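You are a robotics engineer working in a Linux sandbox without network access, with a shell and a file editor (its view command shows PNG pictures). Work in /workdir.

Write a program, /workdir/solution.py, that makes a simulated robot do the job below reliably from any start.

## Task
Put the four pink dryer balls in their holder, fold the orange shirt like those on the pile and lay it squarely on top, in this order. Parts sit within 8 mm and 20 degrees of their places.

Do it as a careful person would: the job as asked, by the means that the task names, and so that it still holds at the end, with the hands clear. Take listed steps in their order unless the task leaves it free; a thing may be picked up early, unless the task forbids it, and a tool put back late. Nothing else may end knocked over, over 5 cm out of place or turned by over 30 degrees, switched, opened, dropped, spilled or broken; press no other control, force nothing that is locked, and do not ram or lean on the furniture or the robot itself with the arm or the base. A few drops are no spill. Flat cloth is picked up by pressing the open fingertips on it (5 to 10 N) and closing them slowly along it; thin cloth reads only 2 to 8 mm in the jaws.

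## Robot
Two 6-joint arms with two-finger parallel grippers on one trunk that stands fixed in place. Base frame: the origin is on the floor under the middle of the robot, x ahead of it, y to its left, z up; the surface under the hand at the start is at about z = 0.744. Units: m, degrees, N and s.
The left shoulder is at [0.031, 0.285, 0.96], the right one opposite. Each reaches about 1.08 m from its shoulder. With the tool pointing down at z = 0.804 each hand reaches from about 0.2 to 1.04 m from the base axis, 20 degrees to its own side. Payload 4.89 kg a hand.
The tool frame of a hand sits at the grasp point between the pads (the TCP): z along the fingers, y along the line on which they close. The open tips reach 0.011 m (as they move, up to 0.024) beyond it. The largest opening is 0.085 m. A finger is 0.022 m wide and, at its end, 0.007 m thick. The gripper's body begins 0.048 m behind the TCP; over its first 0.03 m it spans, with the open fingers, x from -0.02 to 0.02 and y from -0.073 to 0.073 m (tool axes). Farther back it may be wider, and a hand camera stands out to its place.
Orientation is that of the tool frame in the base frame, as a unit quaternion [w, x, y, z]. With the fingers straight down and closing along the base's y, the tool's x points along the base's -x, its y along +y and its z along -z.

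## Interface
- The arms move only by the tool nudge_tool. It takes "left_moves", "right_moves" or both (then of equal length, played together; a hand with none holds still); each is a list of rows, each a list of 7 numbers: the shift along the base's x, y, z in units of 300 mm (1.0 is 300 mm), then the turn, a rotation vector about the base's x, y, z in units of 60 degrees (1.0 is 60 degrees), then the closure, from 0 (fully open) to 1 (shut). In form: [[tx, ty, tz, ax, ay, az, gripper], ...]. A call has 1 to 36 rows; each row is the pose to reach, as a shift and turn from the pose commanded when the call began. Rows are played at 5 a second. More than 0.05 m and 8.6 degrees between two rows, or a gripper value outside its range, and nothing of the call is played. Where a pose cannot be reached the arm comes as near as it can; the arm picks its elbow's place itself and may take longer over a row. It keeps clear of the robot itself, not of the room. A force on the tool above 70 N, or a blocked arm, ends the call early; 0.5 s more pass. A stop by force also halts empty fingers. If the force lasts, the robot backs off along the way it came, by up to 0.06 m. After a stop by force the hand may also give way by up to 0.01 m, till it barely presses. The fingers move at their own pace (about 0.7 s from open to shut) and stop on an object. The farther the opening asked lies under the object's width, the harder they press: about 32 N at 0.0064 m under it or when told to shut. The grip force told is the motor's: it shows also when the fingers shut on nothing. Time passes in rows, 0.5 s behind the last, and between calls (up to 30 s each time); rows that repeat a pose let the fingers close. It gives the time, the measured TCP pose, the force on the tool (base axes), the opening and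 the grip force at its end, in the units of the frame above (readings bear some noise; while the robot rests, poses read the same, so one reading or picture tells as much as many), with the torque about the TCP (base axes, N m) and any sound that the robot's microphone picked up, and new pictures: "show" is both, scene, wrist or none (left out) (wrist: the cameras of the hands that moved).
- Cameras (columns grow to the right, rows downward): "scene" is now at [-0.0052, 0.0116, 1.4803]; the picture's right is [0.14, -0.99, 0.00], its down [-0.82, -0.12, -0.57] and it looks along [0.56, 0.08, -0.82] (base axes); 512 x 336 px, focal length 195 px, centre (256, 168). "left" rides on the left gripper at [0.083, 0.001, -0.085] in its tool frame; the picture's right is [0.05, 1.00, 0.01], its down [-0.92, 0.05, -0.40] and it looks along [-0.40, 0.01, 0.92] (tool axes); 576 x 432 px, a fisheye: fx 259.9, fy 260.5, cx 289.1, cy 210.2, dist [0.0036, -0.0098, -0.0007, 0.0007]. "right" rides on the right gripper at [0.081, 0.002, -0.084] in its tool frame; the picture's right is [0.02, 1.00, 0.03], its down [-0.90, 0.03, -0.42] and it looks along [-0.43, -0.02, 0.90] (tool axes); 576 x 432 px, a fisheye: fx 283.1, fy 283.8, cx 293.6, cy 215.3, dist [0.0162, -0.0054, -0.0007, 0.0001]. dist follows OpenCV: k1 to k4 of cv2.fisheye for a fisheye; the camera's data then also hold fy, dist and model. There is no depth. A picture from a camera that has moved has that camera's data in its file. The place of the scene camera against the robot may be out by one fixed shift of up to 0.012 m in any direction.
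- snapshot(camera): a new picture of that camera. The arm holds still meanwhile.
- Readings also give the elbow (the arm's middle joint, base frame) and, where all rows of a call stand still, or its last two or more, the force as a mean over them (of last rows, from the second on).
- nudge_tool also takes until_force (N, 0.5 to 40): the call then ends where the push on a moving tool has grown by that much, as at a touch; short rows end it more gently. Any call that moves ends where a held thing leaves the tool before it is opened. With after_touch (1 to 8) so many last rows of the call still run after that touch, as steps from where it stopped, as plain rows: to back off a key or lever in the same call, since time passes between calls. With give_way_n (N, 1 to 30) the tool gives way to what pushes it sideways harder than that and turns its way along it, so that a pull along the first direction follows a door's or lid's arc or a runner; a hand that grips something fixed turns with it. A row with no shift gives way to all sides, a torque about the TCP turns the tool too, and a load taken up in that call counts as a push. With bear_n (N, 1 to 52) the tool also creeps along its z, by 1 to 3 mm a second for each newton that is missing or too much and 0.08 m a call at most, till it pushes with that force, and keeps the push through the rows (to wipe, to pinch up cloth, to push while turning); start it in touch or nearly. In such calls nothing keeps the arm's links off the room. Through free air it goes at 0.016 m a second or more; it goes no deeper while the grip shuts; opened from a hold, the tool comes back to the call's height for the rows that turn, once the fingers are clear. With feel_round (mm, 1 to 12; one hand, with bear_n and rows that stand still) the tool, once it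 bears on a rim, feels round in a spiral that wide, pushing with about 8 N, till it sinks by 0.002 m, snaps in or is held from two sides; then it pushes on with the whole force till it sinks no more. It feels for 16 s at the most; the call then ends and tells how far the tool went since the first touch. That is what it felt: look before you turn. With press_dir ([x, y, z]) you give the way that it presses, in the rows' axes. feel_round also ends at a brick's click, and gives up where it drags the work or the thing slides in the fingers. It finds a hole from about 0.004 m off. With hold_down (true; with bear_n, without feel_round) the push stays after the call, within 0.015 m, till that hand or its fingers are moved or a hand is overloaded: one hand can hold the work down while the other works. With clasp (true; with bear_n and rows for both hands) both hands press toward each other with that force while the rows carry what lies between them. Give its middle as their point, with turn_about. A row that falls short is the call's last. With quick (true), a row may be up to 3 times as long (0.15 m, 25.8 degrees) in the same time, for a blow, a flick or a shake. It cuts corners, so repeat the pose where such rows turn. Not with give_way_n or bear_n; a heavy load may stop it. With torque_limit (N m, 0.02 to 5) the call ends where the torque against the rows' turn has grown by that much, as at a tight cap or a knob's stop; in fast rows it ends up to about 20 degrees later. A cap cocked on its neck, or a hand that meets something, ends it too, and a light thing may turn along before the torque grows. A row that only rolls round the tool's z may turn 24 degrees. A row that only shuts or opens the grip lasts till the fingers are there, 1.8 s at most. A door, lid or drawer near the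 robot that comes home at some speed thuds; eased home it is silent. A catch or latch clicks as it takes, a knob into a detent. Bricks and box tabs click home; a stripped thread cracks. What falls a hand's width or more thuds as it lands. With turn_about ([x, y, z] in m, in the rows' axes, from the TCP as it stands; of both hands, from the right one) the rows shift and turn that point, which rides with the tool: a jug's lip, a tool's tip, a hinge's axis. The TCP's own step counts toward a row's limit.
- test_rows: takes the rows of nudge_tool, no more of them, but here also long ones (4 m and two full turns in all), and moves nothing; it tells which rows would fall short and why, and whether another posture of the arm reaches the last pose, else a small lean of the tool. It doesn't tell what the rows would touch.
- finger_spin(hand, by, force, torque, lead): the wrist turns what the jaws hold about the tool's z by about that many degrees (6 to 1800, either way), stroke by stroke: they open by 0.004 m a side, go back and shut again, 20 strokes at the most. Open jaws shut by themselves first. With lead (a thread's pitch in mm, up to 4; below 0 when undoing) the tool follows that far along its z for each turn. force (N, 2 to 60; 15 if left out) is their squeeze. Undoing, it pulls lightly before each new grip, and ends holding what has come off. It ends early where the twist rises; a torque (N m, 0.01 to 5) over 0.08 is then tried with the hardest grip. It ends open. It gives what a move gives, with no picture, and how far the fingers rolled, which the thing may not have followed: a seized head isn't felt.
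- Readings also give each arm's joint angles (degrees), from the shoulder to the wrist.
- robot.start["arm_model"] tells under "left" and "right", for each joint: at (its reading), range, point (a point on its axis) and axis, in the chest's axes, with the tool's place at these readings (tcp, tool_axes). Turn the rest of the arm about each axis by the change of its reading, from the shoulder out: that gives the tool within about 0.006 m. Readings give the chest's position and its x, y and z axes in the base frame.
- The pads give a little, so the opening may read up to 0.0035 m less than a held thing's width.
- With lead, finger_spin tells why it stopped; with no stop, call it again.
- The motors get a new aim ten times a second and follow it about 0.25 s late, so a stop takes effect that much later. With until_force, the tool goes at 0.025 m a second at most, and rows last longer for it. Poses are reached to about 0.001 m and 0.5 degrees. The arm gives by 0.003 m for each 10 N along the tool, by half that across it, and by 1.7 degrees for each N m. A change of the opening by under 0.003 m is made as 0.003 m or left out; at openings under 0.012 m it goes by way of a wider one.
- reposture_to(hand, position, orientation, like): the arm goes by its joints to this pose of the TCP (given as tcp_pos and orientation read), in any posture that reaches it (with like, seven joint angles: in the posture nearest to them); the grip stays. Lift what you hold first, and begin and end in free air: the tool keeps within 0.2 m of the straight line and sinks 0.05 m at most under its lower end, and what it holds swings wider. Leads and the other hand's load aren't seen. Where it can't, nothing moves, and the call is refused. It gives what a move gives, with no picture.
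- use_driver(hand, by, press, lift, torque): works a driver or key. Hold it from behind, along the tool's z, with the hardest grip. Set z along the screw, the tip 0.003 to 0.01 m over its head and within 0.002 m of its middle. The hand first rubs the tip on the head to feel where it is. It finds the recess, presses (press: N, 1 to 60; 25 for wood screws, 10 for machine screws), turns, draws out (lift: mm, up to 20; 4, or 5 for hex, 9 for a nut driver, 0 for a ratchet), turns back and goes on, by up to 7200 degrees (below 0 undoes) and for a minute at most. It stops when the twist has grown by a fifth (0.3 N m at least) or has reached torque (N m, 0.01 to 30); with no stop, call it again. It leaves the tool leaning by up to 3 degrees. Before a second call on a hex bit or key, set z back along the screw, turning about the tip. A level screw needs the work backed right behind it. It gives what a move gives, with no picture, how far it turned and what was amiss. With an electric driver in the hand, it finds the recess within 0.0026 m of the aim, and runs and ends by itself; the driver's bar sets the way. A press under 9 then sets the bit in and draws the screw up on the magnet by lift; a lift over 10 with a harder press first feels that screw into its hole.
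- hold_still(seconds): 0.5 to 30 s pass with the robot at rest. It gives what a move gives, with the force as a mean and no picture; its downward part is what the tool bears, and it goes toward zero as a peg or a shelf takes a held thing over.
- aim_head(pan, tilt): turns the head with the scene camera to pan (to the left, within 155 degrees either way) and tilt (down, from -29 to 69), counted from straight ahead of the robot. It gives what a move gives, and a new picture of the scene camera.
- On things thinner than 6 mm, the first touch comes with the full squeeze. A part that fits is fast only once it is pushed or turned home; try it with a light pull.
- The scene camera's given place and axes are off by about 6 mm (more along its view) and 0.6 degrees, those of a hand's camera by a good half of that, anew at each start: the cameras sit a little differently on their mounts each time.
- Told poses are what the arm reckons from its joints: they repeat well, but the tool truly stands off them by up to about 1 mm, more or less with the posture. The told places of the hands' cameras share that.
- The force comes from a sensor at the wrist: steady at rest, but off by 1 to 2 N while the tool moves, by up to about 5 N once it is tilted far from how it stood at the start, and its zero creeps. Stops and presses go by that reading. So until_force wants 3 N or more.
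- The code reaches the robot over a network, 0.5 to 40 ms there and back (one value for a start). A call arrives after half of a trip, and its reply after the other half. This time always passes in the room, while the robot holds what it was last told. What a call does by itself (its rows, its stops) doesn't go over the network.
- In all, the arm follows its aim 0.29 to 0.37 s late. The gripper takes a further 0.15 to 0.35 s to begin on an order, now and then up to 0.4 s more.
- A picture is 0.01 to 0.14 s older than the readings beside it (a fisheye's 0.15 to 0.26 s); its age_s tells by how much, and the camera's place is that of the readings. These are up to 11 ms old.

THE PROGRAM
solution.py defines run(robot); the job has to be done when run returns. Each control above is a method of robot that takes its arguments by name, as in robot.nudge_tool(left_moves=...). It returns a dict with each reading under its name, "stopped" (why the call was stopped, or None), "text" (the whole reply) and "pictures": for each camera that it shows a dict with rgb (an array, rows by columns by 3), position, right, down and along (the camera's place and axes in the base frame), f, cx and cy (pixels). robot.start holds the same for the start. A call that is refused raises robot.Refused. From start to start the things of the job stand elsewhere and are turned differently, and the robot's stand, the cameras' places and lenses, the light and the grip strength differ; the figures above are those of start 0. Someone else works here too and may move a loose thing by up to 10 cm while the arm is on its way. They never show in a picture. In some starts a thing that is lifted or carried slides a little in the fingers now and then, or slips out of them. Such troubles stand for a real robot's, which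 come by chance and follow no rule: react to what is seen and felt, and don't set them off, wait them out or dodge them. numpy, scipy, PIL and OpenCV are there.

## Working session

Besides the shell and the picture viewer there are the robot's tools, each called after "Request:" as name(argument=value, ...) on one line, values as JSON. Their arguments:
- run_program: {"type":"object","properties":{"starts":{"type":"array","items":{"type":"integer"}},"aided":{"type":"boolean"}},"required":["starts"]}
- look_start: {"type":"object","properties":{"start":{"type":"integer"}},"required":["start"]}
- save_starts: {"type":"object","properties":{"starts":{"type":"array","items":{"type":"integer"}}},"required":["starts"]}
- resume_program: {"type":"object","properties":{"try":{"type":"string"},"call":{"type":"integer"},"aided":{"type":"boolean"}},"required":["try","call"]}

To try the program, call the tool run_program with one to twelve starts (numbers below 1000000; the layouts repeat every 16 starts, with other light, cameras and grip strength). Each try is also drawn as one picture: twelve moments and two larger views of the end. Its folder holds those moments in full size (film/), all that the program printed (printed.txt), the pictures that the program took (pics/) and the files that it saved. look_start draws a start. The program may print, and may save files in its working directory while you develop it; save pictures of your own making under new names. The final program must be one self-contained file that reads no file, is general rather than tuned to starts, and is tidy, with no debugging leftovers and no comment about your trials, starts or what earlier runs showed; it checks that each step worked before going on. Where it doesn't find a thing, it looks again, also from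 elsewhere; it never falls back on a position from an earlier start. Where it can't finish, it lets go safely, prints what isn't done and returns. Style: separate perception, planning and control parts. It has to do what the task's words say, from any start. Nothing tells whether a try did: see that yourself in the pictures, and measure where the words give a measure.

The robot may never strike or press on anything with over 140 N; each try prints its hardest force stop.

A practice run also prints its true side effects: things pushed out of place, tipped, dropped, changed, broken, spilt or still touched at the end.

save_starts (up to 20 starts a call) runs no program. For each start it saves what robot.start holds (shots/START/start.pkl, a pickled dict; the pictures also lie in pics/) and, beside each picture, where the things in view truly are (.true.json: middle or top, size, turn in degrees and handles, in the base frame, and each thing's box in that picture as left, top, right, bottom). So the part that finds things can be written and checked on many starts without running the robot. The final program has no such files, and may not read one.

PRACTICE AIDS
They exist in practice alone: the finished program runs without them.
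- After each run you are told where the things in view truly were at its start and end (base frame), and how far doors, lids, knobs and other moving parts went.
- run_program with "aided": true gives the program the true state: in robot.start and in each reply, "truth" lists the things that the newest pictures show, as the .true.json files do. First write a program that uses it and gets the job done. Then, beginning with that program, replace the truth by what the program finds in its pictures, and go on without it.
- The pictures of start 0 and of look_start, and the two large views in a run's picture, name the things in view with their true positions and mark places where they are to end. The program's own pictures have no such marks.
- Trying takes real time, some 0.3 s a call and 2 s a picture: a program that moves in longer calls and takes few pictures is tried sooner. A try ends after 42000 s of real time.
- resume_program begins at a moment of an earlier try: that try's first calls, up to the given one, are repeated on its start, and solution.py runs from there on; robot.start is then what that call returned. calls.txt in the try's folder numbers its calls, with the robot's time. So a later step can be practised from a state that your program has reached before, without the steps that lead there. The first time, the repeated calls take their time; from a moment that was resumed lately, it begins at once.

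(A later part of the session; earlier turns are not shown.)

```bash
cd /workdir/dev; cat src/22_plan_shirt.py
```

```text
def leaned(hand, tips, rot, gap=0.0):
    """A pose with the fingertips at `tips`, swung outward from `rot` no more than reaching needs."""
    axis = at(-left_of(heading(outward_yaw(hand, tips))), 0)
    homeward = at(unit(ARM_BASE[hand][:2] - tips[:2]), 0)
    for short in np.arange(0, 0.3, 0.02):
        for angle in range(0, int(np.interp(tips[2] - NOMINAL_TABLE_Z, (0.01, 0.25), (41, 101))), 5):
            pose = tips_pose(tips + short * homeward, turn(axis, angle) @ rot, gap)
            if reaches(hand, *pose[:2], 0.02):
                return pose
    return tips_pose(tips, rot, gap)


def tips_pose(tips, rot, gap):
    """The pose that has the lowest edge of the fingertips at the height of `tips`."""
    return Pose(tips + FINGER_WIDTH / 2 * abs(rot[2, 0]) * UP - tip_reach(gap) * rot[:, 2], rot, gap)


def level_jaws(hand, tips, yaw, gap):
    """A pose whose jaws close level, as nearly across `yaw` as reaching allows."""
    outward = outward_yaw(hand, tips)
    for share in (0.0, 0.25, 0.5, 0.75, 1.0):
        for lean in range(0, 41, 5):
            pose = tips_pose(tips, tool_axes(yaw + share * wrap(outward - yaw), lean), gap)
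            if reaches(hand, *pose[:2]):
                return pose
    return pose


def edge_axes(inward, tilt, camera_side):
    """Jaws one over the other, for an edge: the tips swing toward the yaw `inward` by `tilt`.

    The camera is to the left (`camera_side` 1) or to the right (-1) of that way.
    """
    return tool_axes(inward - 90 * camera_side, 0.0, tilt * camera_side)


def lower_tip_pose(tip, rot, gap):
    """The pose that has the outer edge of the lower fingertip at `tip`."""
    return tips_pose(tip + (gap / 2 + FINGER_THICKNESS) * np.sign(rot[2, 1]) * rot[:, 1], rot, gap)


def nearest_yaw(hand, place, yaw, swing=0.0):
    """Of the two yaws that close the jaws along the same line, the easier one to `swing` from."""
    best = outward_yaw(hand, place) - np.clip(swing / 2, -68, 68)
    return best + wrap(yaw - best, 180)


def nearer_hand(*places):
    return min(HANDS, key=lambda hand: max(distance(ARM_BASE[hand][:2], place[:2]) for place in places))


def reach_cost(hand, places, height=0.0):
    """Zero where a hand works at ease at a height over the table; steep where it cannot."""
    radius = np.linalg.norm(places - ARM_BASE[hand][:2], axis=-1)
    limit = np.interp(height, (0.0, 0.4, 0.6, 0.82), (1.04, 1.03, 0.98, 0.85))
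    return (np.maximum(radius - limit + 0.17, 0) + 20 * np.maximum(radius - limit, 0)
            + 5 * np.maximum(0.38 - radius, 0))


def crowding_cost(free, wanted):
    """Grows as cloth comes nearer than `wanted` to other things or to the table's edges."""
    return np.maximum(wanted - free, 0) + 60 * np.maximum(0.015 - free, 0)


def table_places(table, step=0.02):
    deep, aside = np.meshgrid(np.arange(0.02, table.DEPTH, step), np.arange(0.05, 1.1, step))
    return table.corner + deep.reshape(-1, 1) * table.inward + aside.reshape(-1, 1) * table.rightward


def covering(outline):
    """Places along an outline and inside it, dense enough to miss no obstacle."""
    inner = [place for place in Grid((0.0, 0.0), 0.5, 0.1).places().reshape(-1, 2)
             if cv2.pointPolygonTest(outline.astype(np.float32), tuple(place), True) > 0.02]
    return np.vstack([along([*outline, outline[0]], 0.06), inner])


Trail = namedtuple("Trail", "cost holder start end")


def plan_trail(table, room, holder, length=0.42):
    """A stroke that trails the hanging shirt's tip out on the table, toward the free hand."""
    options = []
    starts = table_places(table)
    for swing in (0, -20, 20):
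        way = SIDE[holder] * heading(table.yaw + 90 + swing)
        track = starts[:, None] + np.linspace(0, length, 7)[:, None] * way
        cost = (crowding_cost(np.minimum(room(track), table.margin(track)).min(1) - 0.11, 0.08)
                + reach_cost(holder, starts, 0.82) + reach_cost(holder, track[:, -1], 0.5)
                + 2 * reach_cost(OTHER[holder], track[:, 2]) + 0.05 * np.abs(track[:, 1, 1]) + abs(swing) / 2000)
        options.append(Trail(cost.min(), holder, *track[cost.argmin(), [0, -1]]))
    return min(options, key=lambda option: option.cost)


def plan_frame(table, room, lying, swept, wrists, grips):
    """The best axes for the shirt on the table, with its hem away from the robot.

    In those axes the outline `lying` has to be on the table, `swept` clear of other things and
    `wrists` clear of the wall; `grips` are the left hand's (u, v, height), which the right hand mirrors.
    """
    origins, options = table_places(table), []
    for swing in range(-40, 57, 6):
        frame = Frame(origins[:, None], table.yaw + swing)
        cost = (crowding_cost(room(frame.to_base(covering(swept))).min(1), 0.05)
                + 0.7 * np.maximum(0.01 - table.margin(frame.to_base(swept)), 0).sum(1)
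                + crowding_cost(table.margin(frame.to_base(lying)).min(1), 0.04)
                + 3 * crowding_cost(table.DEPTH - table.depth_of(frame.to_base(wrists)).max(1), 0.1)
                + 0.05 * np.abs(origins[:, 1]) + abs(frame.yaw) / 1500)
        for hand in HANDS:
            for u, v, height in grips:
                cost += reach_cost(hand, frame.to_base([SIDE[hand] * u, v])[:, 0], height)
        options += [(cost[index], Frame(origins[index], frame.yaw)) for index in np.argsort(cost)[:40]]

    def crossing(frame):
        return max(clash(*(arm_spheres(hand, leaned(hand, at(frame.to_base([SIDE[hand] * u, v]), table.z + height),
                                                    tool_axes(frame.yaw))) for hand in HANDS))
                   for u, v, height in grips if u > 0.1)

    return cheapest(options, lambda frame: 40 * crossing(frame))[1]


def plan_cuff_frame(table, room):
    """Where the shirt is laid while it is held by both cuffs."""
    return plan_frame(table, room, mirrored([(0.25, 0), (0.14, 0.21)]),
                      mirrored([(0.43, -0.03), (0.43, 0.16), (0.2, 0.34)]), mirrored([(0.38, 0.3)]),
                      [(0.38, 0, 0), (0.38, 0.3, 0.33), (0.11, 0.18, 0)])


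def plan_fold_frame(table, room):
    """Where the shirt is spread out and folded."""
    return plan_frame(table, room, mirrored([(0.06, -0.2), (0.16, -0.16), (0.27, -0.05), (0.27, 0.0), (0.14, 0.21)]),
                      mirrored([(0.24, -0.28), (0.39, -0.1), (0.39, 0.02), (0.2, 0.22)]), mirrored([(0.27, 0.17)]),
                      [(0.11, 0.185, 0), (0.105, -0.33, 0.49), (0.16, -0.22, 0), (0.36, -0.02, 0), (0.06, 0.17, 0)])


# How a trailing sleeve is spread: its final bearing from the armpit and the cuff's outward turn.
Spreading = namedtuple("Spreading", "bearing swing")
FROM_OVER, FROM_UNDER = Spreading(-10, 10), Spreading(-17, 220)


def spreading_path(hand, frame, cuff, yaw, table, way):
    """(place, height, swing) that take a cuff, pinched at `yaw`, out to where the sleeve lies at ease."""
    side = SIDE[hand]
    start = frame.to_local(cuff) * [side, 1] - ARMPIT
    length = distance(CUFF, ARMPIT) - 0.03
    if table.margin(cuff) < 0.035:
        length = np.clip(np.linalg.norm(start) - 0.03, 0.13, length)

    def place(share, reach):
        bearing = yaw_of(start) + share * (way.bearing - yaw_of(start))
        return frame.to_base((ARMPIT + reach * length * heading(bearing)) * [side, 1])

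    free = 152 + side * wrap(yaw - outward_yaw(hand, cuff)) + side * (
        outward_yaw(hand, cuff) - outward_yaw(hand, place(1, 1)))
    swing = -side * min(way.swing * (yaw_of(start) < -50), free)
    steps = ((0.25, 0.75, 0.08), (0.8, 0.68, 0.1), (1.0, 0.9, 0.04), (1.0, 1.0, 0.012), (1.0, 0.98, 0.003))
    return [(place(share, reach), height, swing * share) for share, reach, height in steps]


def turning_path(start, end, floor):
    """(place, height) of the arc that folds cloth over, halfway between two places."""
    middle, radius = (start + end) / 2, distance(start, end) / 2
    return [(middle + out * (start - middle), floor + up * radius)
            for out, up in ((0.94, 0.33), (0.3, 0.84), (-0.33, 0.87), (-0.82, 0.48), (-1.0, 0.05))]


# A sleeve is taken across the back to v = ACROSS_V, and then turned toward the hem about a crease
# that is given by a point and its normal.
ACROSS_V = -0.045
SLEEVE_CREASE = np.array([-0.053, -0.009]), heading(37)
SLEEVE_TURN = 68


def side_fold_path(frame, sleeve_end, half, pinch):
    """(place, height, swing) that fold a side over at `half` from the middle and lay its sleeve along it."""
    local = frame.to_local(sleeve_end)
    mirror = np.array([np.sign(local[0]), 1])
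    start = local * mirror - [pinch / 2, 0]
    straight = ARMPIT + distance(start, ARMPIT) * unit(CUFF - ARMPIT)
    across = np.array([2 * half - straight[0], ACROSS_V])
    steps = [(*step, 0.0) for step in turning_path(start, across, 0.008)]
    point, normal = SLEEVE_CREASE
    beyond = (point - across) @ normal
    if beyond > 0.035:
        steps += [(*step, -SLEEVE_TURN * share * mirror[0]) for step, share
                  in zip(turning_path(across, across + 2 * beyond * normal, 0.012), (0.1, 0.4, 0.7, 0.95, 1.0))]
    return [(frame.to_base(place * mirror), height, swing) for place, height, swing in steps]


class Grip(namedtuple("Grip", "place depth inward camera_side slew", defaults=(0.0,))):
    """A hold `depth` inside an edge of the shirt, in its axes; the fingers point `slew` off `inward`."""

    def tip(self, frame, z, short=0.0):
        """Where the fingertips are on their way in, `short` of the grip's depth."""
        way = heading(frame.yaw + self.inward + 0.7 * self.slew) / heading(0.7 * self.slew)[0]
        return at(frame.to_base(self.place) - short * (1 + abs(self.slew) / 300) * way, z)

    def axes(self, frame, tilt, droop):
        """The tool's axes, with the cloth sloping down from the fingers by `droop`."""
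        return (turn(at(-frame.axes[0], 0), droop)
                @ edge_axes(frame.yaw + self.inward + self.slew, tilt, self.camera_side))


def grip_pose(hand, grip, frame, z, gap, ground, tilt, roll=None):
    """The pose for a grip, as near to `tilt` as the arm allows.

    `roll` turns the jaws about the fingers, as far as the wrist lets it; it is given as the
    angle and the wrist's roll to be expected there.
    """
    tip = grip.tip(frame, z)

    def pose(option):
        rot = grip.axes(frame, *option)
        if roll:
            rot = rot @ turn(UP, roll[0])
            wrist = roll[1] + wrap(posture(hand, *tips_pose(tip, rot, gap)[:2]).roll - roll[1])
            rot = rot @ turn(UP, np.clip(wrist, -160, 160) - wrist)
        return lower_tip_pose(tip, rot, gap) if gap else tips_pose(tip, rot, gap)

    options = [(angle, droop) for angle in range(tilt, 27, -4) for droop in range(0, 51, 5)]
    options.sort(key=lambda option: tilt - option[0] + 0.8 * option[1])
    return easiest(hand, map(pose, options), ground)


SHOULDER_DEPTH, SIDE_DEPTH, COLLAR_DEPTH = 0.02, 0.03, 0.048


def side_grips(hand, place, slews):
    return [Grip(np.array(place), SIDE_DEPTH, -90 * SIDE[hand], -SIDE[hand], slew * SIDE[hand]) for slew in slews]


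def awkwardness(*angles):
    """What it costs, beside a strain, to be off the best angles by so much."""
    return np.sum(np.square(angles)) / 1200 ** 2


def gripping_cost(hand, grip, frame, z, ground):
    pose = grip_pose(hand, grip, frame, z, 0.024, ground, 48)
    droop, tilt = np.degrees(np.arcsin(np.abs(pose.rot[2, :2])))
    return strain(hand, pose, ground) + awkwardness(2.5 * (48 - tilt), 2.5 * droop, grip.slew)


HalfFold = namedtuple("HalfFold", "grip rot path")
SHOULDER_SPREAD = 0.007


def plan_half_fold(hand, frame, u, start, end, z, ground):
    """A grip on a shoulder and the poses that turn it over, from v = `start` to v = `end`."""
    side = SIDE[hand]

    def middle_roll(camera_side):
        rot = edge_axes(frame.yaw - 90 * side, 48, camera_side) @ turn(UP, -90 * side)
        return posture(hand, at(frame.to_base([u, 0]), z + 0.15), rot).roll

    camera_side = min((1, -1), key=lambda option: abs(middle_roll(option)) - 10 * side * option)
    slew = min(side_grips(hand, (u, end), range(0, 61, 10)),
               key=lambda grip: gripping_cost(hand, grip, frame, z + 0.02, ground)).slew

    def pose(share, rise, angle, tilt, gap=0.0):
        place = np.array([u + side * SHOULDER_SPREAD * min(2 * share, 1), start + share * (end - start)])
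        grip = Grip(place, SHOULDER_DEPTH, -90 * side, camera_side, share * slew)
        return grip_pose(hand, grip, frame, z + rise * (end - start), gap, ground, tilt,
                         roll=(-side * angle, middle_roll(camera_side) + side * (90 - angle)))

    steps = ((0.03, 0.14, 15, 40), (0.2, 0.34, 50, 44), (0.47, 0.45, 90, 48), (0.75, 0.4, 130, 48),
             (0.93, 0.21, 165, 48), (1.0, 0.085, 180, 48))
    return HalfFold(Grip(np.array([u, start]), SHOULDER_DEPTH, -90 * side, camera_side), pose(0, 0, 0, 36, 0.014).rot,
                    [pose(*step) for step in steps])


# How the held edge of a packet goes from hanging to lying: the shares of the packet's length
# by which it is back and up, and the best tilt and droop of the fingers there.
Stage = namedtuple("Stage", "back rise angles")
HANGING, SLOPING, LYING = Stage(1.0, 1.0, (40, 30)), Stage(0.25, 0.47, (50, 20)), Stage(0.0, 0.05, (50, 0))
PACKET_HEIGHT = 0.035

Carry = namedtuple("Carry", "grips rots rising crossing laying leaving")


def holding_pose(grip, packet, z, stage, angles):
    """The pose of a hand that holds a packet at a stage of laying it on a surface at height z."""
    frame, length = Frame(packet.centre, packet.yaw), grip.place[1] + packet.size[0] / 2
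    tip = grip._replace(place=grip.place - [0, stage.back * length]).tip(frame, z + stage.rise * length)
    return lower_tip_pose(tip, grip.axes(frame, *angles), 0.008)._replace(gap=0.0)


def leaving_poses(grip, packet, z, rot):
    """The poses in which a hand opens and draws away from a packet that it has laid down."""
    steps = ((0.012, 0.007), (grip.depth + 0.012, 0.016), (grip.depth + 0.016, 0.07))
    return [lower_tip_pose(grip.tip(Frame(packet.centre, packet.yaw), z + rise, short), rot, 0.036)
            for short, rise in steps]


def holding_choices(hand, grip, packet, z, stage, ground, bias=0):
    """(cost, tilt and droop, the arm's spheres) for the ways in which a hand can hold the packet."""
    def below(places, radii):
        on_packet = (stage is LYING) & (box_distance(packet, places) < radii - 0.01)
        return np.maximum(ground(places, radii), on_packet * (z + PACKET_HEIGHT))

    found = []
    for angles in product(range(0, 61, 10), range(-40, 61, 10)):
        poses = [holding_pose(grip, packet, z, stage, angles)]
        if stage is LYING:
            poses += leaving_poses(grip, packet, z, poses[0].rot)[1:]
        cost = max(strain(hand, pose, below) for pose in poses)
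        if cost < BEARABLE_STRAIN:
            found.append((cost + awkwardness(*np.subtract(angles, stage.angles) - bias), angles,
                          np.vstack([arm_spheres(hand, pose) for pose in poses])))
    return found


def best_together(choices):
    """The cost and the angles of the best choice for each hand, with the arms clear of each other."""
    cost, best = cheapest(((sum(choice[0] for choice in pair), pair) for pair in product(*choices)),
                          lambda pair: clash(*(choice[2] for choice in pair)))
    return cost, best and [choice[1] for choice in best]


def grip_pairs(places, packet, z, target, target_z, ground):
    """Grips on both sides of the packet, those first that are easiest to take and to lay on the target."""
    def options(hand):
        return [(grip, gripping_cost(hand, grip, Frame(packet.centre, packet.yaw), z, ground),
                 holding_choices(hand, grip, target, target_z, LYING, ground))
                for grip in side_grips(hand, places[hand], range(-60, 61, 20))]

    pairs = []
    for pair in product(*map(options, HANDS)):
        grips, costs, choices = zip(*pair)
        pairs.append((sum(costs) + best_together(choices)[0], dict(zip(HANDS, grips))))
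    return [grips for cost, grips in sorted(pairs, key=lambda pair: pair[0]) if cost < 2 * BEARABLE_STRAIN]


def plan_carry(grips, packet, z, target, target_z, ground):
    """Poses that lift the packet till it hangs and lay it on the target; None if the arms cannot."""
    def box(share):
        return Box(packet.centre + share * (target.centre - packet.centre), packet.size,
                   packet.yaw + share * wrap(target.yaw - packet.yaw))

    def poses(share, level, stage, angles):
        return {hand: holding_pose(grips[hand], box(share), level, stage, pair) for hand, pair in zip(grips, angles)}

    high, stations = max(z, target_z) + 0.025, (0.0, 0.45, 0.7, 0.85, 1.0)
    steps = [(0.0, z, SLOPING), *((share, high, HANGING) for share in stations),
             *((1.0, target_z, stage) for stage in (HANGING, SLOPING, LYING))]
    keys, biases = [], np.zeros((len(grips), 2))
    for share, level, stage in reversed(steps):
        keys.insert(0, best_together([holding_choices(hand, grips[hand], box(share), level, stage, ground, bias)
                                      for hand, bias in zip(grips, biases)])[1])
        if keys[0] is None:
            return None
        biases = np.subtract(keys[0], stage.angles) / 2
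    shares = (1 - np.cos(np.linspace(0, np.pi, int(distance(packet.centre, target.centre) / 0.018) + 6))) / 2
    crossing = [poses(share, high, HANGING, interp1d(stations, keys[1:-3], axis=0)(share)) for share in shares[1:]]
    solved = [poses(*step, angles) for step, angles in zip(steps, keys)]
    rising, laying = solved[:2], solved[-3:]
    leaving = in_step({hand: leaving_poses(grips[hand], target, target_z, laying[-1][hand].rot) for hand in grips})
    taking = {hand: grip_pose(hand, grip, Frame(packet.centre, packet.yaw), z, 0.024, ground, 48)
              for hand, grip in grips.items()}
    between = [{hand: halfway(a[hand], b[hand]) for hand in grips} for a, b in zip(solved, solved[1:])]
    if any(joint_strain(step, ground) > BEARABLE_STRAIN for step in (taking, *solved, *between, *crossing, *leaving)):
        return None
    return Carry(grips, {hand: pose.rot for hand, pose in taking.items()}, rising, crossing, laying, leaving)


def plan_side_carry(places, *task):
    """The best carry with one hand at each of two places; `task` is as for `plan_carry`."""
    carries = (plan_carry(grips, *task) for grips in grip_pairs(places, *task)[:12])
    return next(filter(None, carries), None)


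def parted(poses, by):
    """Poses with each hand's fingertips moved so far from the middle between them."""
    tips = {hand: (pose.pos + tip_reach(pose.gap) * pose.rot[:, 2])[:2] for hand, pose in poses.items()}
    middle = np.mean(list(tips.values()), axis=0)
    return {hand: pose._replace(pos=pose.pos + by * at(unit(tips[hand] - middle), 0)) for hand, pose in poses.items()}


def collar_grip(hand, packet, target, depth=COLLAR_DEPTH):
    """A grip on the middle of the collar's edge, with the wrist far from its limits."""
    def roll(side):
        return max(abs(posture(hand, at(box.centre, NOMINAL_TABLE_Z), edge_axes(box.yaw + 180, 50, side)).roll)
                   for box in (packet, target))
    return Grip(np.array([0.0, packet.size[0] / 2 - depth]), depth, 180.0, min((1, -1), key=roll))


def stopovers(table, room, ground, packet, target, hand):
    """Free places on the table from which `hand` alone can take the packet by its collar, the best first."""
    places = table_places(table, 0.05)
    places = places[(room(places) > 0.17) & (table.margin(places) > 0.13)]
    for place in sorted(places, key=lambda place: distance(place, packet.centre)):
        box = Box(place, packet.size, packet.yaw + wrap(target.yaw - packet.yaw) / 2)
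        lift = grip_pose(hand, collar_grip(hand, box, target, -0.03), Frame(place, box.yaw), table.z, FULL_GAP, ground, 48)
        if strain(hand, lift, ground) == 0 and abs(lift.rot[2, 1]) > 0.73:
            yield box


# Where a packet is thickest, in its own axes.
PATS = np.vstack([mirrored([(0.045, 0.015), (0.05, -0.035), (0.018, -0.03)]), [(0.0, -0.025)]])


def plan_corner_stroke(shape, packet, pile):
    """A stroke over a shoulder toward the corner of the pile that it leaves bare; None if both are covered."""
    corners = Frame(pile.centre, pile.yaw).to_base(mirrored([pile.size[::-1] / 2]))
    shoulders = Frame(packet.centre, packet.yaw).to_base(mirrored([(0.048, 0.03)]))
    bare = -shape.depth(corners)
    if bare.max() < 0.02:
        return None
    start, corner = shoulders[bare.argmax()], corners[bare.argmax()]
    return start, start + min(bare.max() + 0.008, 0.042) * unit(corner - start)
```

```bash
cd /workdir/dev; cat src/30_control.py src/40_job.py src/50_run.py
```

```text
# ======================================================================================
# Control
# ======================================================================================

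ROW_TIME = 0.2
ROW_SHIFT, ROW_TURN = 0.049, 8.4
BRISK, STEADY, SLOW = 0.42, 0.23, 0.1

# A leg takes hands to poses: at a top speed, in at least so many rows, eased or evenly.
Leg = namedtuple("Leg", "poses speed rows eased", defaults=(STEADY, 1, False))


def pause(rows=1):
    return Leg({}, rows=rows)


def rows_apart(a, b):
    """How many of the longest plain rows lie between two poses."""
    return max(distance(a.pos, b.pos) / ROW_SHIFT, np.linalg.norm(turn_between(a.rot, b.rot)) / ROW_TURN)


class Rig:
    """Both arms: moves given as poses in the base frame, readings and pictures."""

    def __init__(self, robot):
        self.robot = robot
        self.reading = robot.start
        self.aim = {hand: self.measured(hand) for hand in HANDS}
        self.track = [dict(self.aim)]

    @property
    def time(self):
        return self.reading["t"]

    def measured(self, hand):
        w, x, y, z = self.reading[hand + "_orientation"]
        return Pose(np.array(self.reading[hand + "_tcp_pos"], float),
                    Rotation.from_quat([x, y, z, w]).as_matrix(), min(self.gap(hand), FULL_GAP))

    def gap(self, hand):
        return float(self.reading[hand + "_finger_gap"])

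    def tips(self, hand):
        return self.aim[hand].pos + tip_reach(self.aim[hand].gap) * self.aim[hand].rot[:, 2]

    def look(self, camera):
        return View(self.robot.snapshot(camera=camera)["pictures"][camera])

    def face(self, point):
        """Turn the head to a point and return what it sees."""
        offset = point - [0.0, 0.0, 1.49]
        tilt = np.clip(-yaw_of((np.hypot(offset[0], offset[1]), offset[2])), -28, 68)
        self.reading = self.robot.aim_head(pan=yaw_of(offset), tilt=float(tilt))
        return View(self.reading["pictures"]["scene"])

    def move(self, *legs, **options):
        """Play legs in turn, passing over a few rows that fall short. Returns whether they ran through."""
        rows, skips = self._rows(legs), 0
        self.track = [dict(self.aim)] + rows
        while rows:
            missed = self._play(rows[:36], options)
            if self.reading["stopped"] or (missed and skips == 4):
                return False
            if missed:
                rest, skips = missed + rows[36:], skips + 1
                rows = self._rows([Leg(row, BRISK) for row in rest[min(skips, len(rest) - 1):]])
            else:
                rows = rows[36:]
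        return True

    def _rows(self, legs):
        hands = [hand for hand in HANDS if any(hand in leg.poses for leg in legs)] or ["left"]
        rows = [{hand: self.aim[hand] for hand in hands}]
        for leg in legs:
            paths = {hand: self._path(hand, rows[-1][hand], leg.poses.get(hand, Pose())) for hand in hands}
            length = max(length for _, length in paths.values()) * (np.pi / 2 if leg.eased else 1)
            count = max(leg.rows, int(np.ceil(length / (leg.speed * ROW_TIME))))
            shares = np.arange(1, count + 1) / count
            if leg.eased:
                shares = (1 - np.cos(np.pi * shares)) / 2
            rows += [{hand: within_reach(hand, paths[hand][0](share)) for hand in hands} for share in shares]
        return rows[1:]

    @staticmethod
    def _path(hand, start, goal):
        """A straight path as a function of its share, and its length with turns counted in."""
        goal = Pose(*(old if new is None else new for old, new in zip(start, goal)))
        axis = np.cross(start.rot[:, 2], goal.rot[:, 2])
        swing = yaw_of((start.rot[:, 2] @ goal.rot[:, 2], np.linalg.norm(axis)))
        twist = yaw_of((turn(axis, swing) @ start.rot).T @ goal.rot[:, 0])

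        def pose(share):
            return Pose(start.pos + share * (goal.pos - start.pos),
                        turn(axis, swing * share) @ start.rot @ turn(UP, twist * share),
                        start.gap + share * (goal.gap - start.gap))

        if abs(twist) > 20:
            rolls = [posture(hand, *pose(share)[:2]).roll for share in np.linspace(0, 1, 9)]
            if np.abs(np.diff(rolls)).max() > 200:
                twist -= 360 * np.sign(twist)
        return pose, max(distance(start.pos, goal.pos), np.hypot(swing, twist) * ROW_SHIFT / ROW_TURN)

    def _play(self, rows, options):
        """One call. Returns the rows that a shortfall left unplayed."""
        options = dict(options)
        for hand in rows[0]:
            start, track = self.aim[hand], [row[hand] for row in rows]
            options[hand + "_moves"] = [
                [*((pose.pos - start.pos) / 0.3).tolist(),
                 *(turn_between(start.rot, pose.rot) / 60).tolist(),
                 float(np.clip(1 - pose.gap / FULL_GAP, 0, 1))] for pose in track]
            if any(rows_apart(a, b) > 1 for a, b in zip([start] + track, track)):
                options["quick"] = True
        self.reading = self.robot.nudge_tool(**options)
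        short = re.search(r"out of reach[^\n]*?rows? (\d+)", self.reading["text"])
        for hand, goal in rows[-1].items():
            here = self.measured(hand)
            gap = rows[min(int(short[1]), len(rows)) - 1][hand].gap if short else goal.gap
            lost = self.reading["stopped"] or short or rows_apart(here, goal) > 0.4
            self.aim[hand] = Pose(here.pos, here.rot, gap) if lost else goal
        arrived = all(rows_apart(self.aim[hand], goal) < 0.4 and self.aim[hand].gap == goal.gap
                      for hand, goal in rows[-1].items())
        return rows[int(short[1]) - 1:] if short and not arrived else []

    def back_off(self):
        """Retrace the last few rows of a move that was held up."""
        apart = [max(rows_apart(self.aim[hand], pose) for hand, pose in row.items()) for row in self.track]
        behind = self.track[:max(np.argmin(apart), 1)][::-1][:3]
        self.move(*[Leg({hand: pose._replace(gap=None) for hand, pose in row.items()}, SLOW) for row in behind])

    def travel(self, poses, clear_z, *then):
        """Take hands to poses, no lower than `clear_z` on the way, and in turn if they would meet."""
        orders = [[poses], *([{hand: poses[hand]} for hand in order] for order in permutations(poses))]
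        ways = [(0.003 * len(order), [leg for goal in order for leg in self._way(goal, clear_z)]) for order in orders]
        return self.move(*cheapest(ways, self._worst_clash)[1], *then)

    def _way(self, poses, clear_z):
        rise, cross = {}, {}
        for hand, pose in poses.items():
            here = self.aim[hand].pos
            if distance(here[:2], pose.pos[:2]) > 0.03:
                if here[2] < clear_z - 0.005:
                    rise[hand] = Pose(at(here, clear_z))
                if pose.pos[2] < clear_z - 0.005:
                    cross[hand] = pose._replace(pos=at(pose.pos, clear_z))
        return [Leg(rise, BRISK)] * bool(rise) + [Leg({**poses, **cross}, BRISK)] + [Leg(poses)] * bool(cross)

    def _worst_clash(self, legs):
        return max(clash(*(arm_spheres(*item) for item in {**self.aim, **row}.items())) for row in self._rows(legs))

    def touch_down(self, hand, depth):
        """Lower a hand till it touches. Returns the fingertips' height, or None."""
        if self.move(Leg({hand: Pose(self.aim[hand].pos - depth * UP)}, 0.02), until_force=3.5):
            return None
        return self.measured(hand).pos[2] - tip_reach(self.gap(hand))


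# ======================================================================================
# The job
# ======================================================================================

PATIENCE = 1200  # seconds after which no new attempt at the shirt is begun


class Scene:
    """What is known of the table and the things on it, and the looks that keep it fresh."""

    LOOKOUTS = ((0.55, 0.33), (0.68, 0.22), (0.4, 0.55), (0.38, 0.25))

    def __init__(self, rig):
        self.rig = rig
        self.z = NOMINAL_TABLE_Z
        self.table = self.holder = self.pile = self.heap = None
        self.balls = []
        self.bearing = 0.0

    @property
    def clear_z(self):
        return self.z + 0.15

    def overview(self, lookout):
        x, y = self.LOOKOUTS[lookout % len(self.LOOKOUTS)]
        swing = turn(UP, np.clip(self.bearing, -25, 25))
        poses = {hand: Pose(swing @ [x, y * SIDE[hand], self.z + 0.38], swing @ tool_axes(0), FULL_GAP)
                 for hand in HANDS}
        self.rig.travel(poses, self.clear_z, pause(2))
        return [self.rig.look(camera) for camera in ("scene",) + HANDS]

    def survey(self):
        """Find everything, measuring the table's height by touch."""
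        views = []
        for lookout in range(len(self.LOOKOUTS)):
            views += self.overview(lookout)
            if self._identify(views):
                break
            views.append(self.rig.face(at(0.7 * heading(self.bearing), self.z)))
        else:
            raise Stuck("the table, the holder, the pile or the shirt was not found")
        self._feel_height()
        self._identify(views)

    def _identify(self, views):
        grid = Grid((0.65, 0.0), 1.0, 0.004)

        def nearest_sighting(finder, place_of):
            seen = [(view, finder(view, grid, self.z)) for view in views]
            seen = [(distance(view.pos[:2], place_of(found)) / (view.pos[2] - self.z), found)
                    for view, found in seen if found is not None]
            return min(seen, key=lambda sighting: sighting[0])[1] if seen else None

        holder = nearest_sighting(find_holder, lambda box: box.centre)
        pile = nearest_sighting(find_pile, lambda box: box.centre)
        heap = nearest_sighting(find_heap, lambda place: place)
        places = [box.centre for box in (holder, pile) if box] + ([] if heap is None else [heap])
        if places:
            self.bearing = yaw_of(np.mean(places, axis=0))
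        if len(places) < 3:
            return False
        table = find_table(views, self.z, np.array(places))
        if table is None:
            return False
        self.holder, self.pile, self.heap, self.table = holder, pile, heap, table
        self.list_balls(views)
        return True

    def list_balls(self, views):
        """Merge the balls of several views, trusting the steepest sighting of each."""
        grid = Grid((0.65, 0.0), 1.0, 0.004)
        seen = [(distance(view.pos[:2], ball) / (view.pos[2] - self.z), ball)
                for view in views for ball in find_balls(view, grid, self.z)]
        self.balls = []
        for slant, ball in sorted(seen, key=lambda sighting: sighting[0]):
            if (slant < 1.6 and self.table.margin(ball) > -0.02
                    and all(distance(ball, known) > 0.042 for known in self.balls)):
                self.balls.append(ball)

    def room(self, places, but=None):
        """Free distance round places, up to the holder, the pile and the balls."""
        free = np.minimum(box_distance(self.holder, places), box_distance(self.pile, places) - 0.01)
        for ball in self.balls:
            if but is None or distance(ball, but) > 0.03:
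                free = np.minimum(free, np.linalg.norm(places[..., :2] - ball, axis=-1) - BALL_RADIUS)
        return free

    def ground(self, places, radii):
        """The height of the highest known thing within a radius of each place; a wall backs the table."""
        return self.z + np.max([PILE_HEIGHT * (box_distance(self.pile, places) < radii + 0.01),
                                2.4 * BALL_RADIUS * (box_distance(self.holder, places) < radii),
                                1.0 * (self.table.depth_of(places) + radii > self.table.DEPTH - 0.02)], axis=0)

    def free_spot(self, hands, near):
        """An empty place on the table that the hands reach with their fingers down."""
        places = Grid(near, 0.6, 0.03).places().reshape(-1, 2)
        free = np.minimum(self.room(places), self.table.margin(places))
        free = np.minimum(free, np.linalg.norm(places - self.heap, axis=1) - 0.13)
        merit = np.minimum(free, 0.12) - 0.1 * np.linalg.norm(places - near, axis=1)
        for place in places[np.argsort(-merit)]:
            if all(reaches(hand, at(place, self.z + rise), tool_axes(outward_yaw(hand, place)), 0.03)
                   for hand in hands for rise in (0.0, 0.16)):
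                return place
        raise Stuck("no free place on the table is within reach")

    def _feel_height(self):
        spot = self.free_spot(["right"], (self.heap + self.pile.centre) / 2)
        above = Pose(at(spot, self.z + 0.045), tool_axes(outward_yaw("right", spot)), 0.0)
        self.rig.travel({"right": above}, self.clear_z, pause())
        height = self.rig.touch_down("right", 0.055)
        if height is None:
            raise Stuck("the table's top was not felt")
        self.z = self.table.z = height
        self.rig.move(Leg({"right": Pose(at(spot, self.clear_z))}))


class BallStowing:
    """Takes the loose balls to the holder's cells, one by one."""

    GRASP_HEIGHT = 0.036
    SEATED = 0.014

    def __init__(self, rig, scene):
        self.rig, self.scene = rig, scene

    def run(self):
        scene = self.scene
        for attempt in range(16):
            loose = [ball for ball in scene.balls if not self._seated(ball)]
            if loose and self._stow(min(loose, key=lambda ball: distance(ball, scene.holder.centre))):
                continue
            if not loose and not self._empty_cells(self._holder_hand()):
                return
            views = scene.overview(attempt)
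            grid = Grid(scene.holder.centre, 0.3, 0.003)
            sightings = (find_holder(view, grid, scene.z) for view in reversed(views))
            scene.holder = next((box for box in sightings if box), scene.holder)
            scene.list_balls(views)
            self._empty_cells(self._holder_hand())
        raise Stuck("not all four balls are in the holder")

    def _seated(self, ball):
        return min(distance(ball, cell) for cell in holder_cells(self.scene.holder)) < self.SEATED

    def _holder_hand(self):
        return min(HANDS, key=lambda hand: distance(ARM_BASE[hand][:2], self.scene.holder.centre))

    def _go(self, hand, pose):
        """Bring a hand to rest at a pose while the other one waits on its own side."""
        idle = OTHER[hand]
        aside = Pose(np.array([0.45, 0.5 * SIDE[idle], self.scene.z + 0.36]), tool_axes(0))
        self.rig.travel({hand: pose, idle: aside}, self.scene.clear_z, pause(2))

    def _holds_ball(self, hand):
        return self.rig.aim[hand].gap < 0.03 < self.rig.gap(hand)

    def _refresh_balls(self, hand, view, centre, radius):
        """Replace what is known of the balls round a place by what a close view shows."""
        scene = self.scene
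        seen = find_balls(view, Grid(centre, radius + 0.04, 0.0015), scene.z)
        if self._holds_ball(hand):
            toward_held = unit(self.rig.aim[hand].pos - view.pos)
            seen = [ball for ball in seen
                    if unit(at(ball, scene.z + BALL_RADIUS) - view.pos) @ toward_held < 0.955]
        seen = [ball for ball in seen if distance(ball, centre) < radius]
        scene.balls = seen + [ball for ball in scene.balls if distance(ball, centre) >= radius
                              and all(distance(ball, new) > 0.04 for new in seen)]
        return seen

    def _empty_cells(self, hand):
        """Look at the holder from above and return its empty cells."""
        scene = self.scene
        for height in (0.26, 0.26, 0.38, 0.26, 0.45, 0.26):
            self._go(hand, viewpoint(hand, at(scene.holder.centre, scene.z), height))
            view = self.rig.look(hand)
            holder = find_holder(view, Grid(scene.holder.centre, 0.25, 0.001), scene.z)
            if holder is None:
                continue
            shift = distance(holder.centre, scene.holder.centre)
            scene.holder = holder
            if shift < 0.025 and height < 0.3:
                balls = self._refresh_balls(hand, view, holder.centre, 0.085)
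                return [cell for cell in holder_cells(holder)
                        if all(distance(cell, ball) > self.SEATED for ball in balls)]
        raise Stuck("the ball holder is no longer to be seen")

    def _stow(self, ball):
        """Take one ball to the holder, or nearer to the hand that reaches the holder."""
        hand = self._holder_hand()
        if self._grasp_pose(hand, ball) is not None:
            return self._pick(hand, ball) and self._put_in_holder(hand)
        hand = OTHER[hand]
        if not self._pick(hand, ball):
            return False
        self.put_down()
        return True

    def put_down(self):
        """Set a ball that is in hand on a free place that both hands reach."""
        scene = self.scene
        for hand in filter(self._holds_ball, HANDS):
            spot = scene.free_spot(HANDS, self.rig.aim[hand].pos[:2])
            self._go(hand, Pose(at(spot, scene.z + self.GRASP_HEIGHT + 0.012), tool_axes(outward_yaw(hand, spot))))
            self.rig.touch_down(hand, 0.025)
            self._let_go(hand)
            scene.balls.append(spot)

    def _grasp_pose(self, hand, ball):
        scene = self.scene
        lifted = 0.012 if box_distance(scene.holder, ball) < 0 else 0.0
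        middle = at(ball, scene.z + BALL_RADIUS + lifted)
        rot = plan_ball_grasp(hand, middle, lambda spots: scene.room(spots, but=ball))
        if rot is None:
            return None
        return Pose(middle - (self.GRASP_HEIGHT - BALL_RADIUS) * rot[:, 2], rot, 0.078)

    def _pick(self, hand, ball):
        rig, scene = self.rig, self.scene
        back = 0.13
        for _ in range(7):
            grasp = self._grasp_pose(hand, ball)
            if grasp is None:
                return False
            self._go(hand, grasp._replace(pos=grasp.pos - back * grasp.rot[:, 2]))
            seen = self._refresh_balls(hand, rig.look(hand), ball, 0.13 if back > 0.1 else 0.035)
            seen = [found for found in seen if not self._seated(found)]
            if not seen:
                if back > 0.1:
                    return False
                back = 0.16
                continue
            found = min(seen, key=lambda place: distance(place, ball))
            shift, ball = found - ball, found
            if back < 0.1 and np.linalg.norm(shift) < 0.01:
                break
            back = 0.055 if np.linalg.norm(shift) < 0.03 else 0.13
        else:
            return False
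        goal = grasp.pos + at(shift, 0)
        arrived = rig.move(Leg({hand: Pose(goal - 0.04 * grasp.rot[:, 2])}, SLOW), Leg({hand: Pose(goal)}, SLOW))
        if arrived:
            rig.move(Leg({hand: Pose(gap=0.056)}), Leg({hand: Pose(gap=0.02)}))
        rig.move(Leg({hand: Pose(goal + 0.02 * UP)}, SLOW), Leg({hand: Pose(goal + 0.02 * UP - 0.11 * grasp.rot[:, 2])}))
        scene.balls = [known for known in scene.balls if distance(known, ball) > 0.02]
        return self._holds_ball(hand)

    def _put_in_holder(self, hand):
        rig, scene = self.rig, self.scene
        for _ in range(4):
            cells = self._empty_cells(hand)
            if not self._holds_ball(hand):
                return False
            if not cells:
                raise Stuck("the holder has no empty cell for the ball in hand")
            cell = max(cells, key=lambda place: distance(place, ARM_BASE[hand][:2]))
            rot = plan_ball_release(hand, at(cell, scene.z + 0.04), scene.holder)
            if rot is None:
                raise Stuck("the holder is out of reach")
            beyond = tip_reach(rig.gap(hand)) - (self.GRASP_HEIGHT - BALL_RADIUS)
            tips_below = beyond * abs(rot[2, 2]) + FINGER_WIDTH / 2 * abs(rot[2, 0])
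            rim = scene.z + HOLDER_HEIGHT * scene.holder.size.mean() / 0.123
            goal = at(cell, rim + tips_below + 0.002) - (self.GRASP_HEIGHT - BALL_RADIUS) * rot[:, 2]
            self._go(hand, Pose(goal + 0.05 * UP, rot))
            if not self._holds_ball(hand):
                return False
            if holder_in_place(rig.look(hand), scene.holder, scene.z):
                break
        else:
            raise Stuck("the holder does not stay in place")
        rig.move(Leg({hand: Pose(goal + 0.018 * UP)}, SLOW))
        rig.move(Leg({hand: Pose(goal)}, 0.025), until_force=5)
        self._let_go(hand)
        self._empty_cells(hand)
        return True

    def _let_go(self, hand):
        here = self.rig.aim[hand]
        self.rig.move(Leg({hand: Pose(gap=min(self.rig.gap(hand) + 0.01, FULL_GAP))}), pause(2),
                      Leg({hand: Pose(here.pos + 0.02 * UP - 0.03 * here.rot[:, 2])}, SLOW),
                      Leg({hand: Pose(here.pos + 0.05 * UP - 0.07 * here.rot[:, 2])}))


def fold_and_stack(rig, scene):
    """Fold the shirt and lay it on the pile, beginning again till it lies there neatly."""
    unfolding, folding, stacking = (step(rig, scene) for step in (Unfolding, Folding, Stacking))
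    stacking.look_at_pile()
    while True:
        try:
            shape, packet = folding.run(*unfolding.run())
            flaw = fold_flaw(shape, packet, scene.pile)
            if flaw is None or rig.time > PATIENCE:
                flaw = stack_flaw(*stacking.run(shape, packet), scene.pile)
        except Setback as setback:
            flaw = str(setback)
        if flaw is None:
            return
        if rig.time > PATIENCE:
            raise Stuck(flaw)
        print(f"Beginning again with the shirt: {flaw}.")
        unfolding.put_down()


def run(robot):
    rig = Rig(robot)
    scene = Scene(rig)
    undone = ["the balls are not all in their holder", "the shirt is not folded on the pile"]
    try:
        scene.survey()
        BallStowing(rig, scene).run()
        del undone[0]
        fold_and_stack(rig, scene)
        undone = ["a ball has left the holder"]
        BallStowing(rig, scene).run()
        print("Done: the balls are in their holder and the folded shirt lies on the pile.")
    except (Stuck, robot.Refused) as reason:
        BallStowing(rig, scene).put_down()
        ClothHandling(rig, scene).put_down()
        print(f"Not done: {' and '.join(undone)} ({reason}).")
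```

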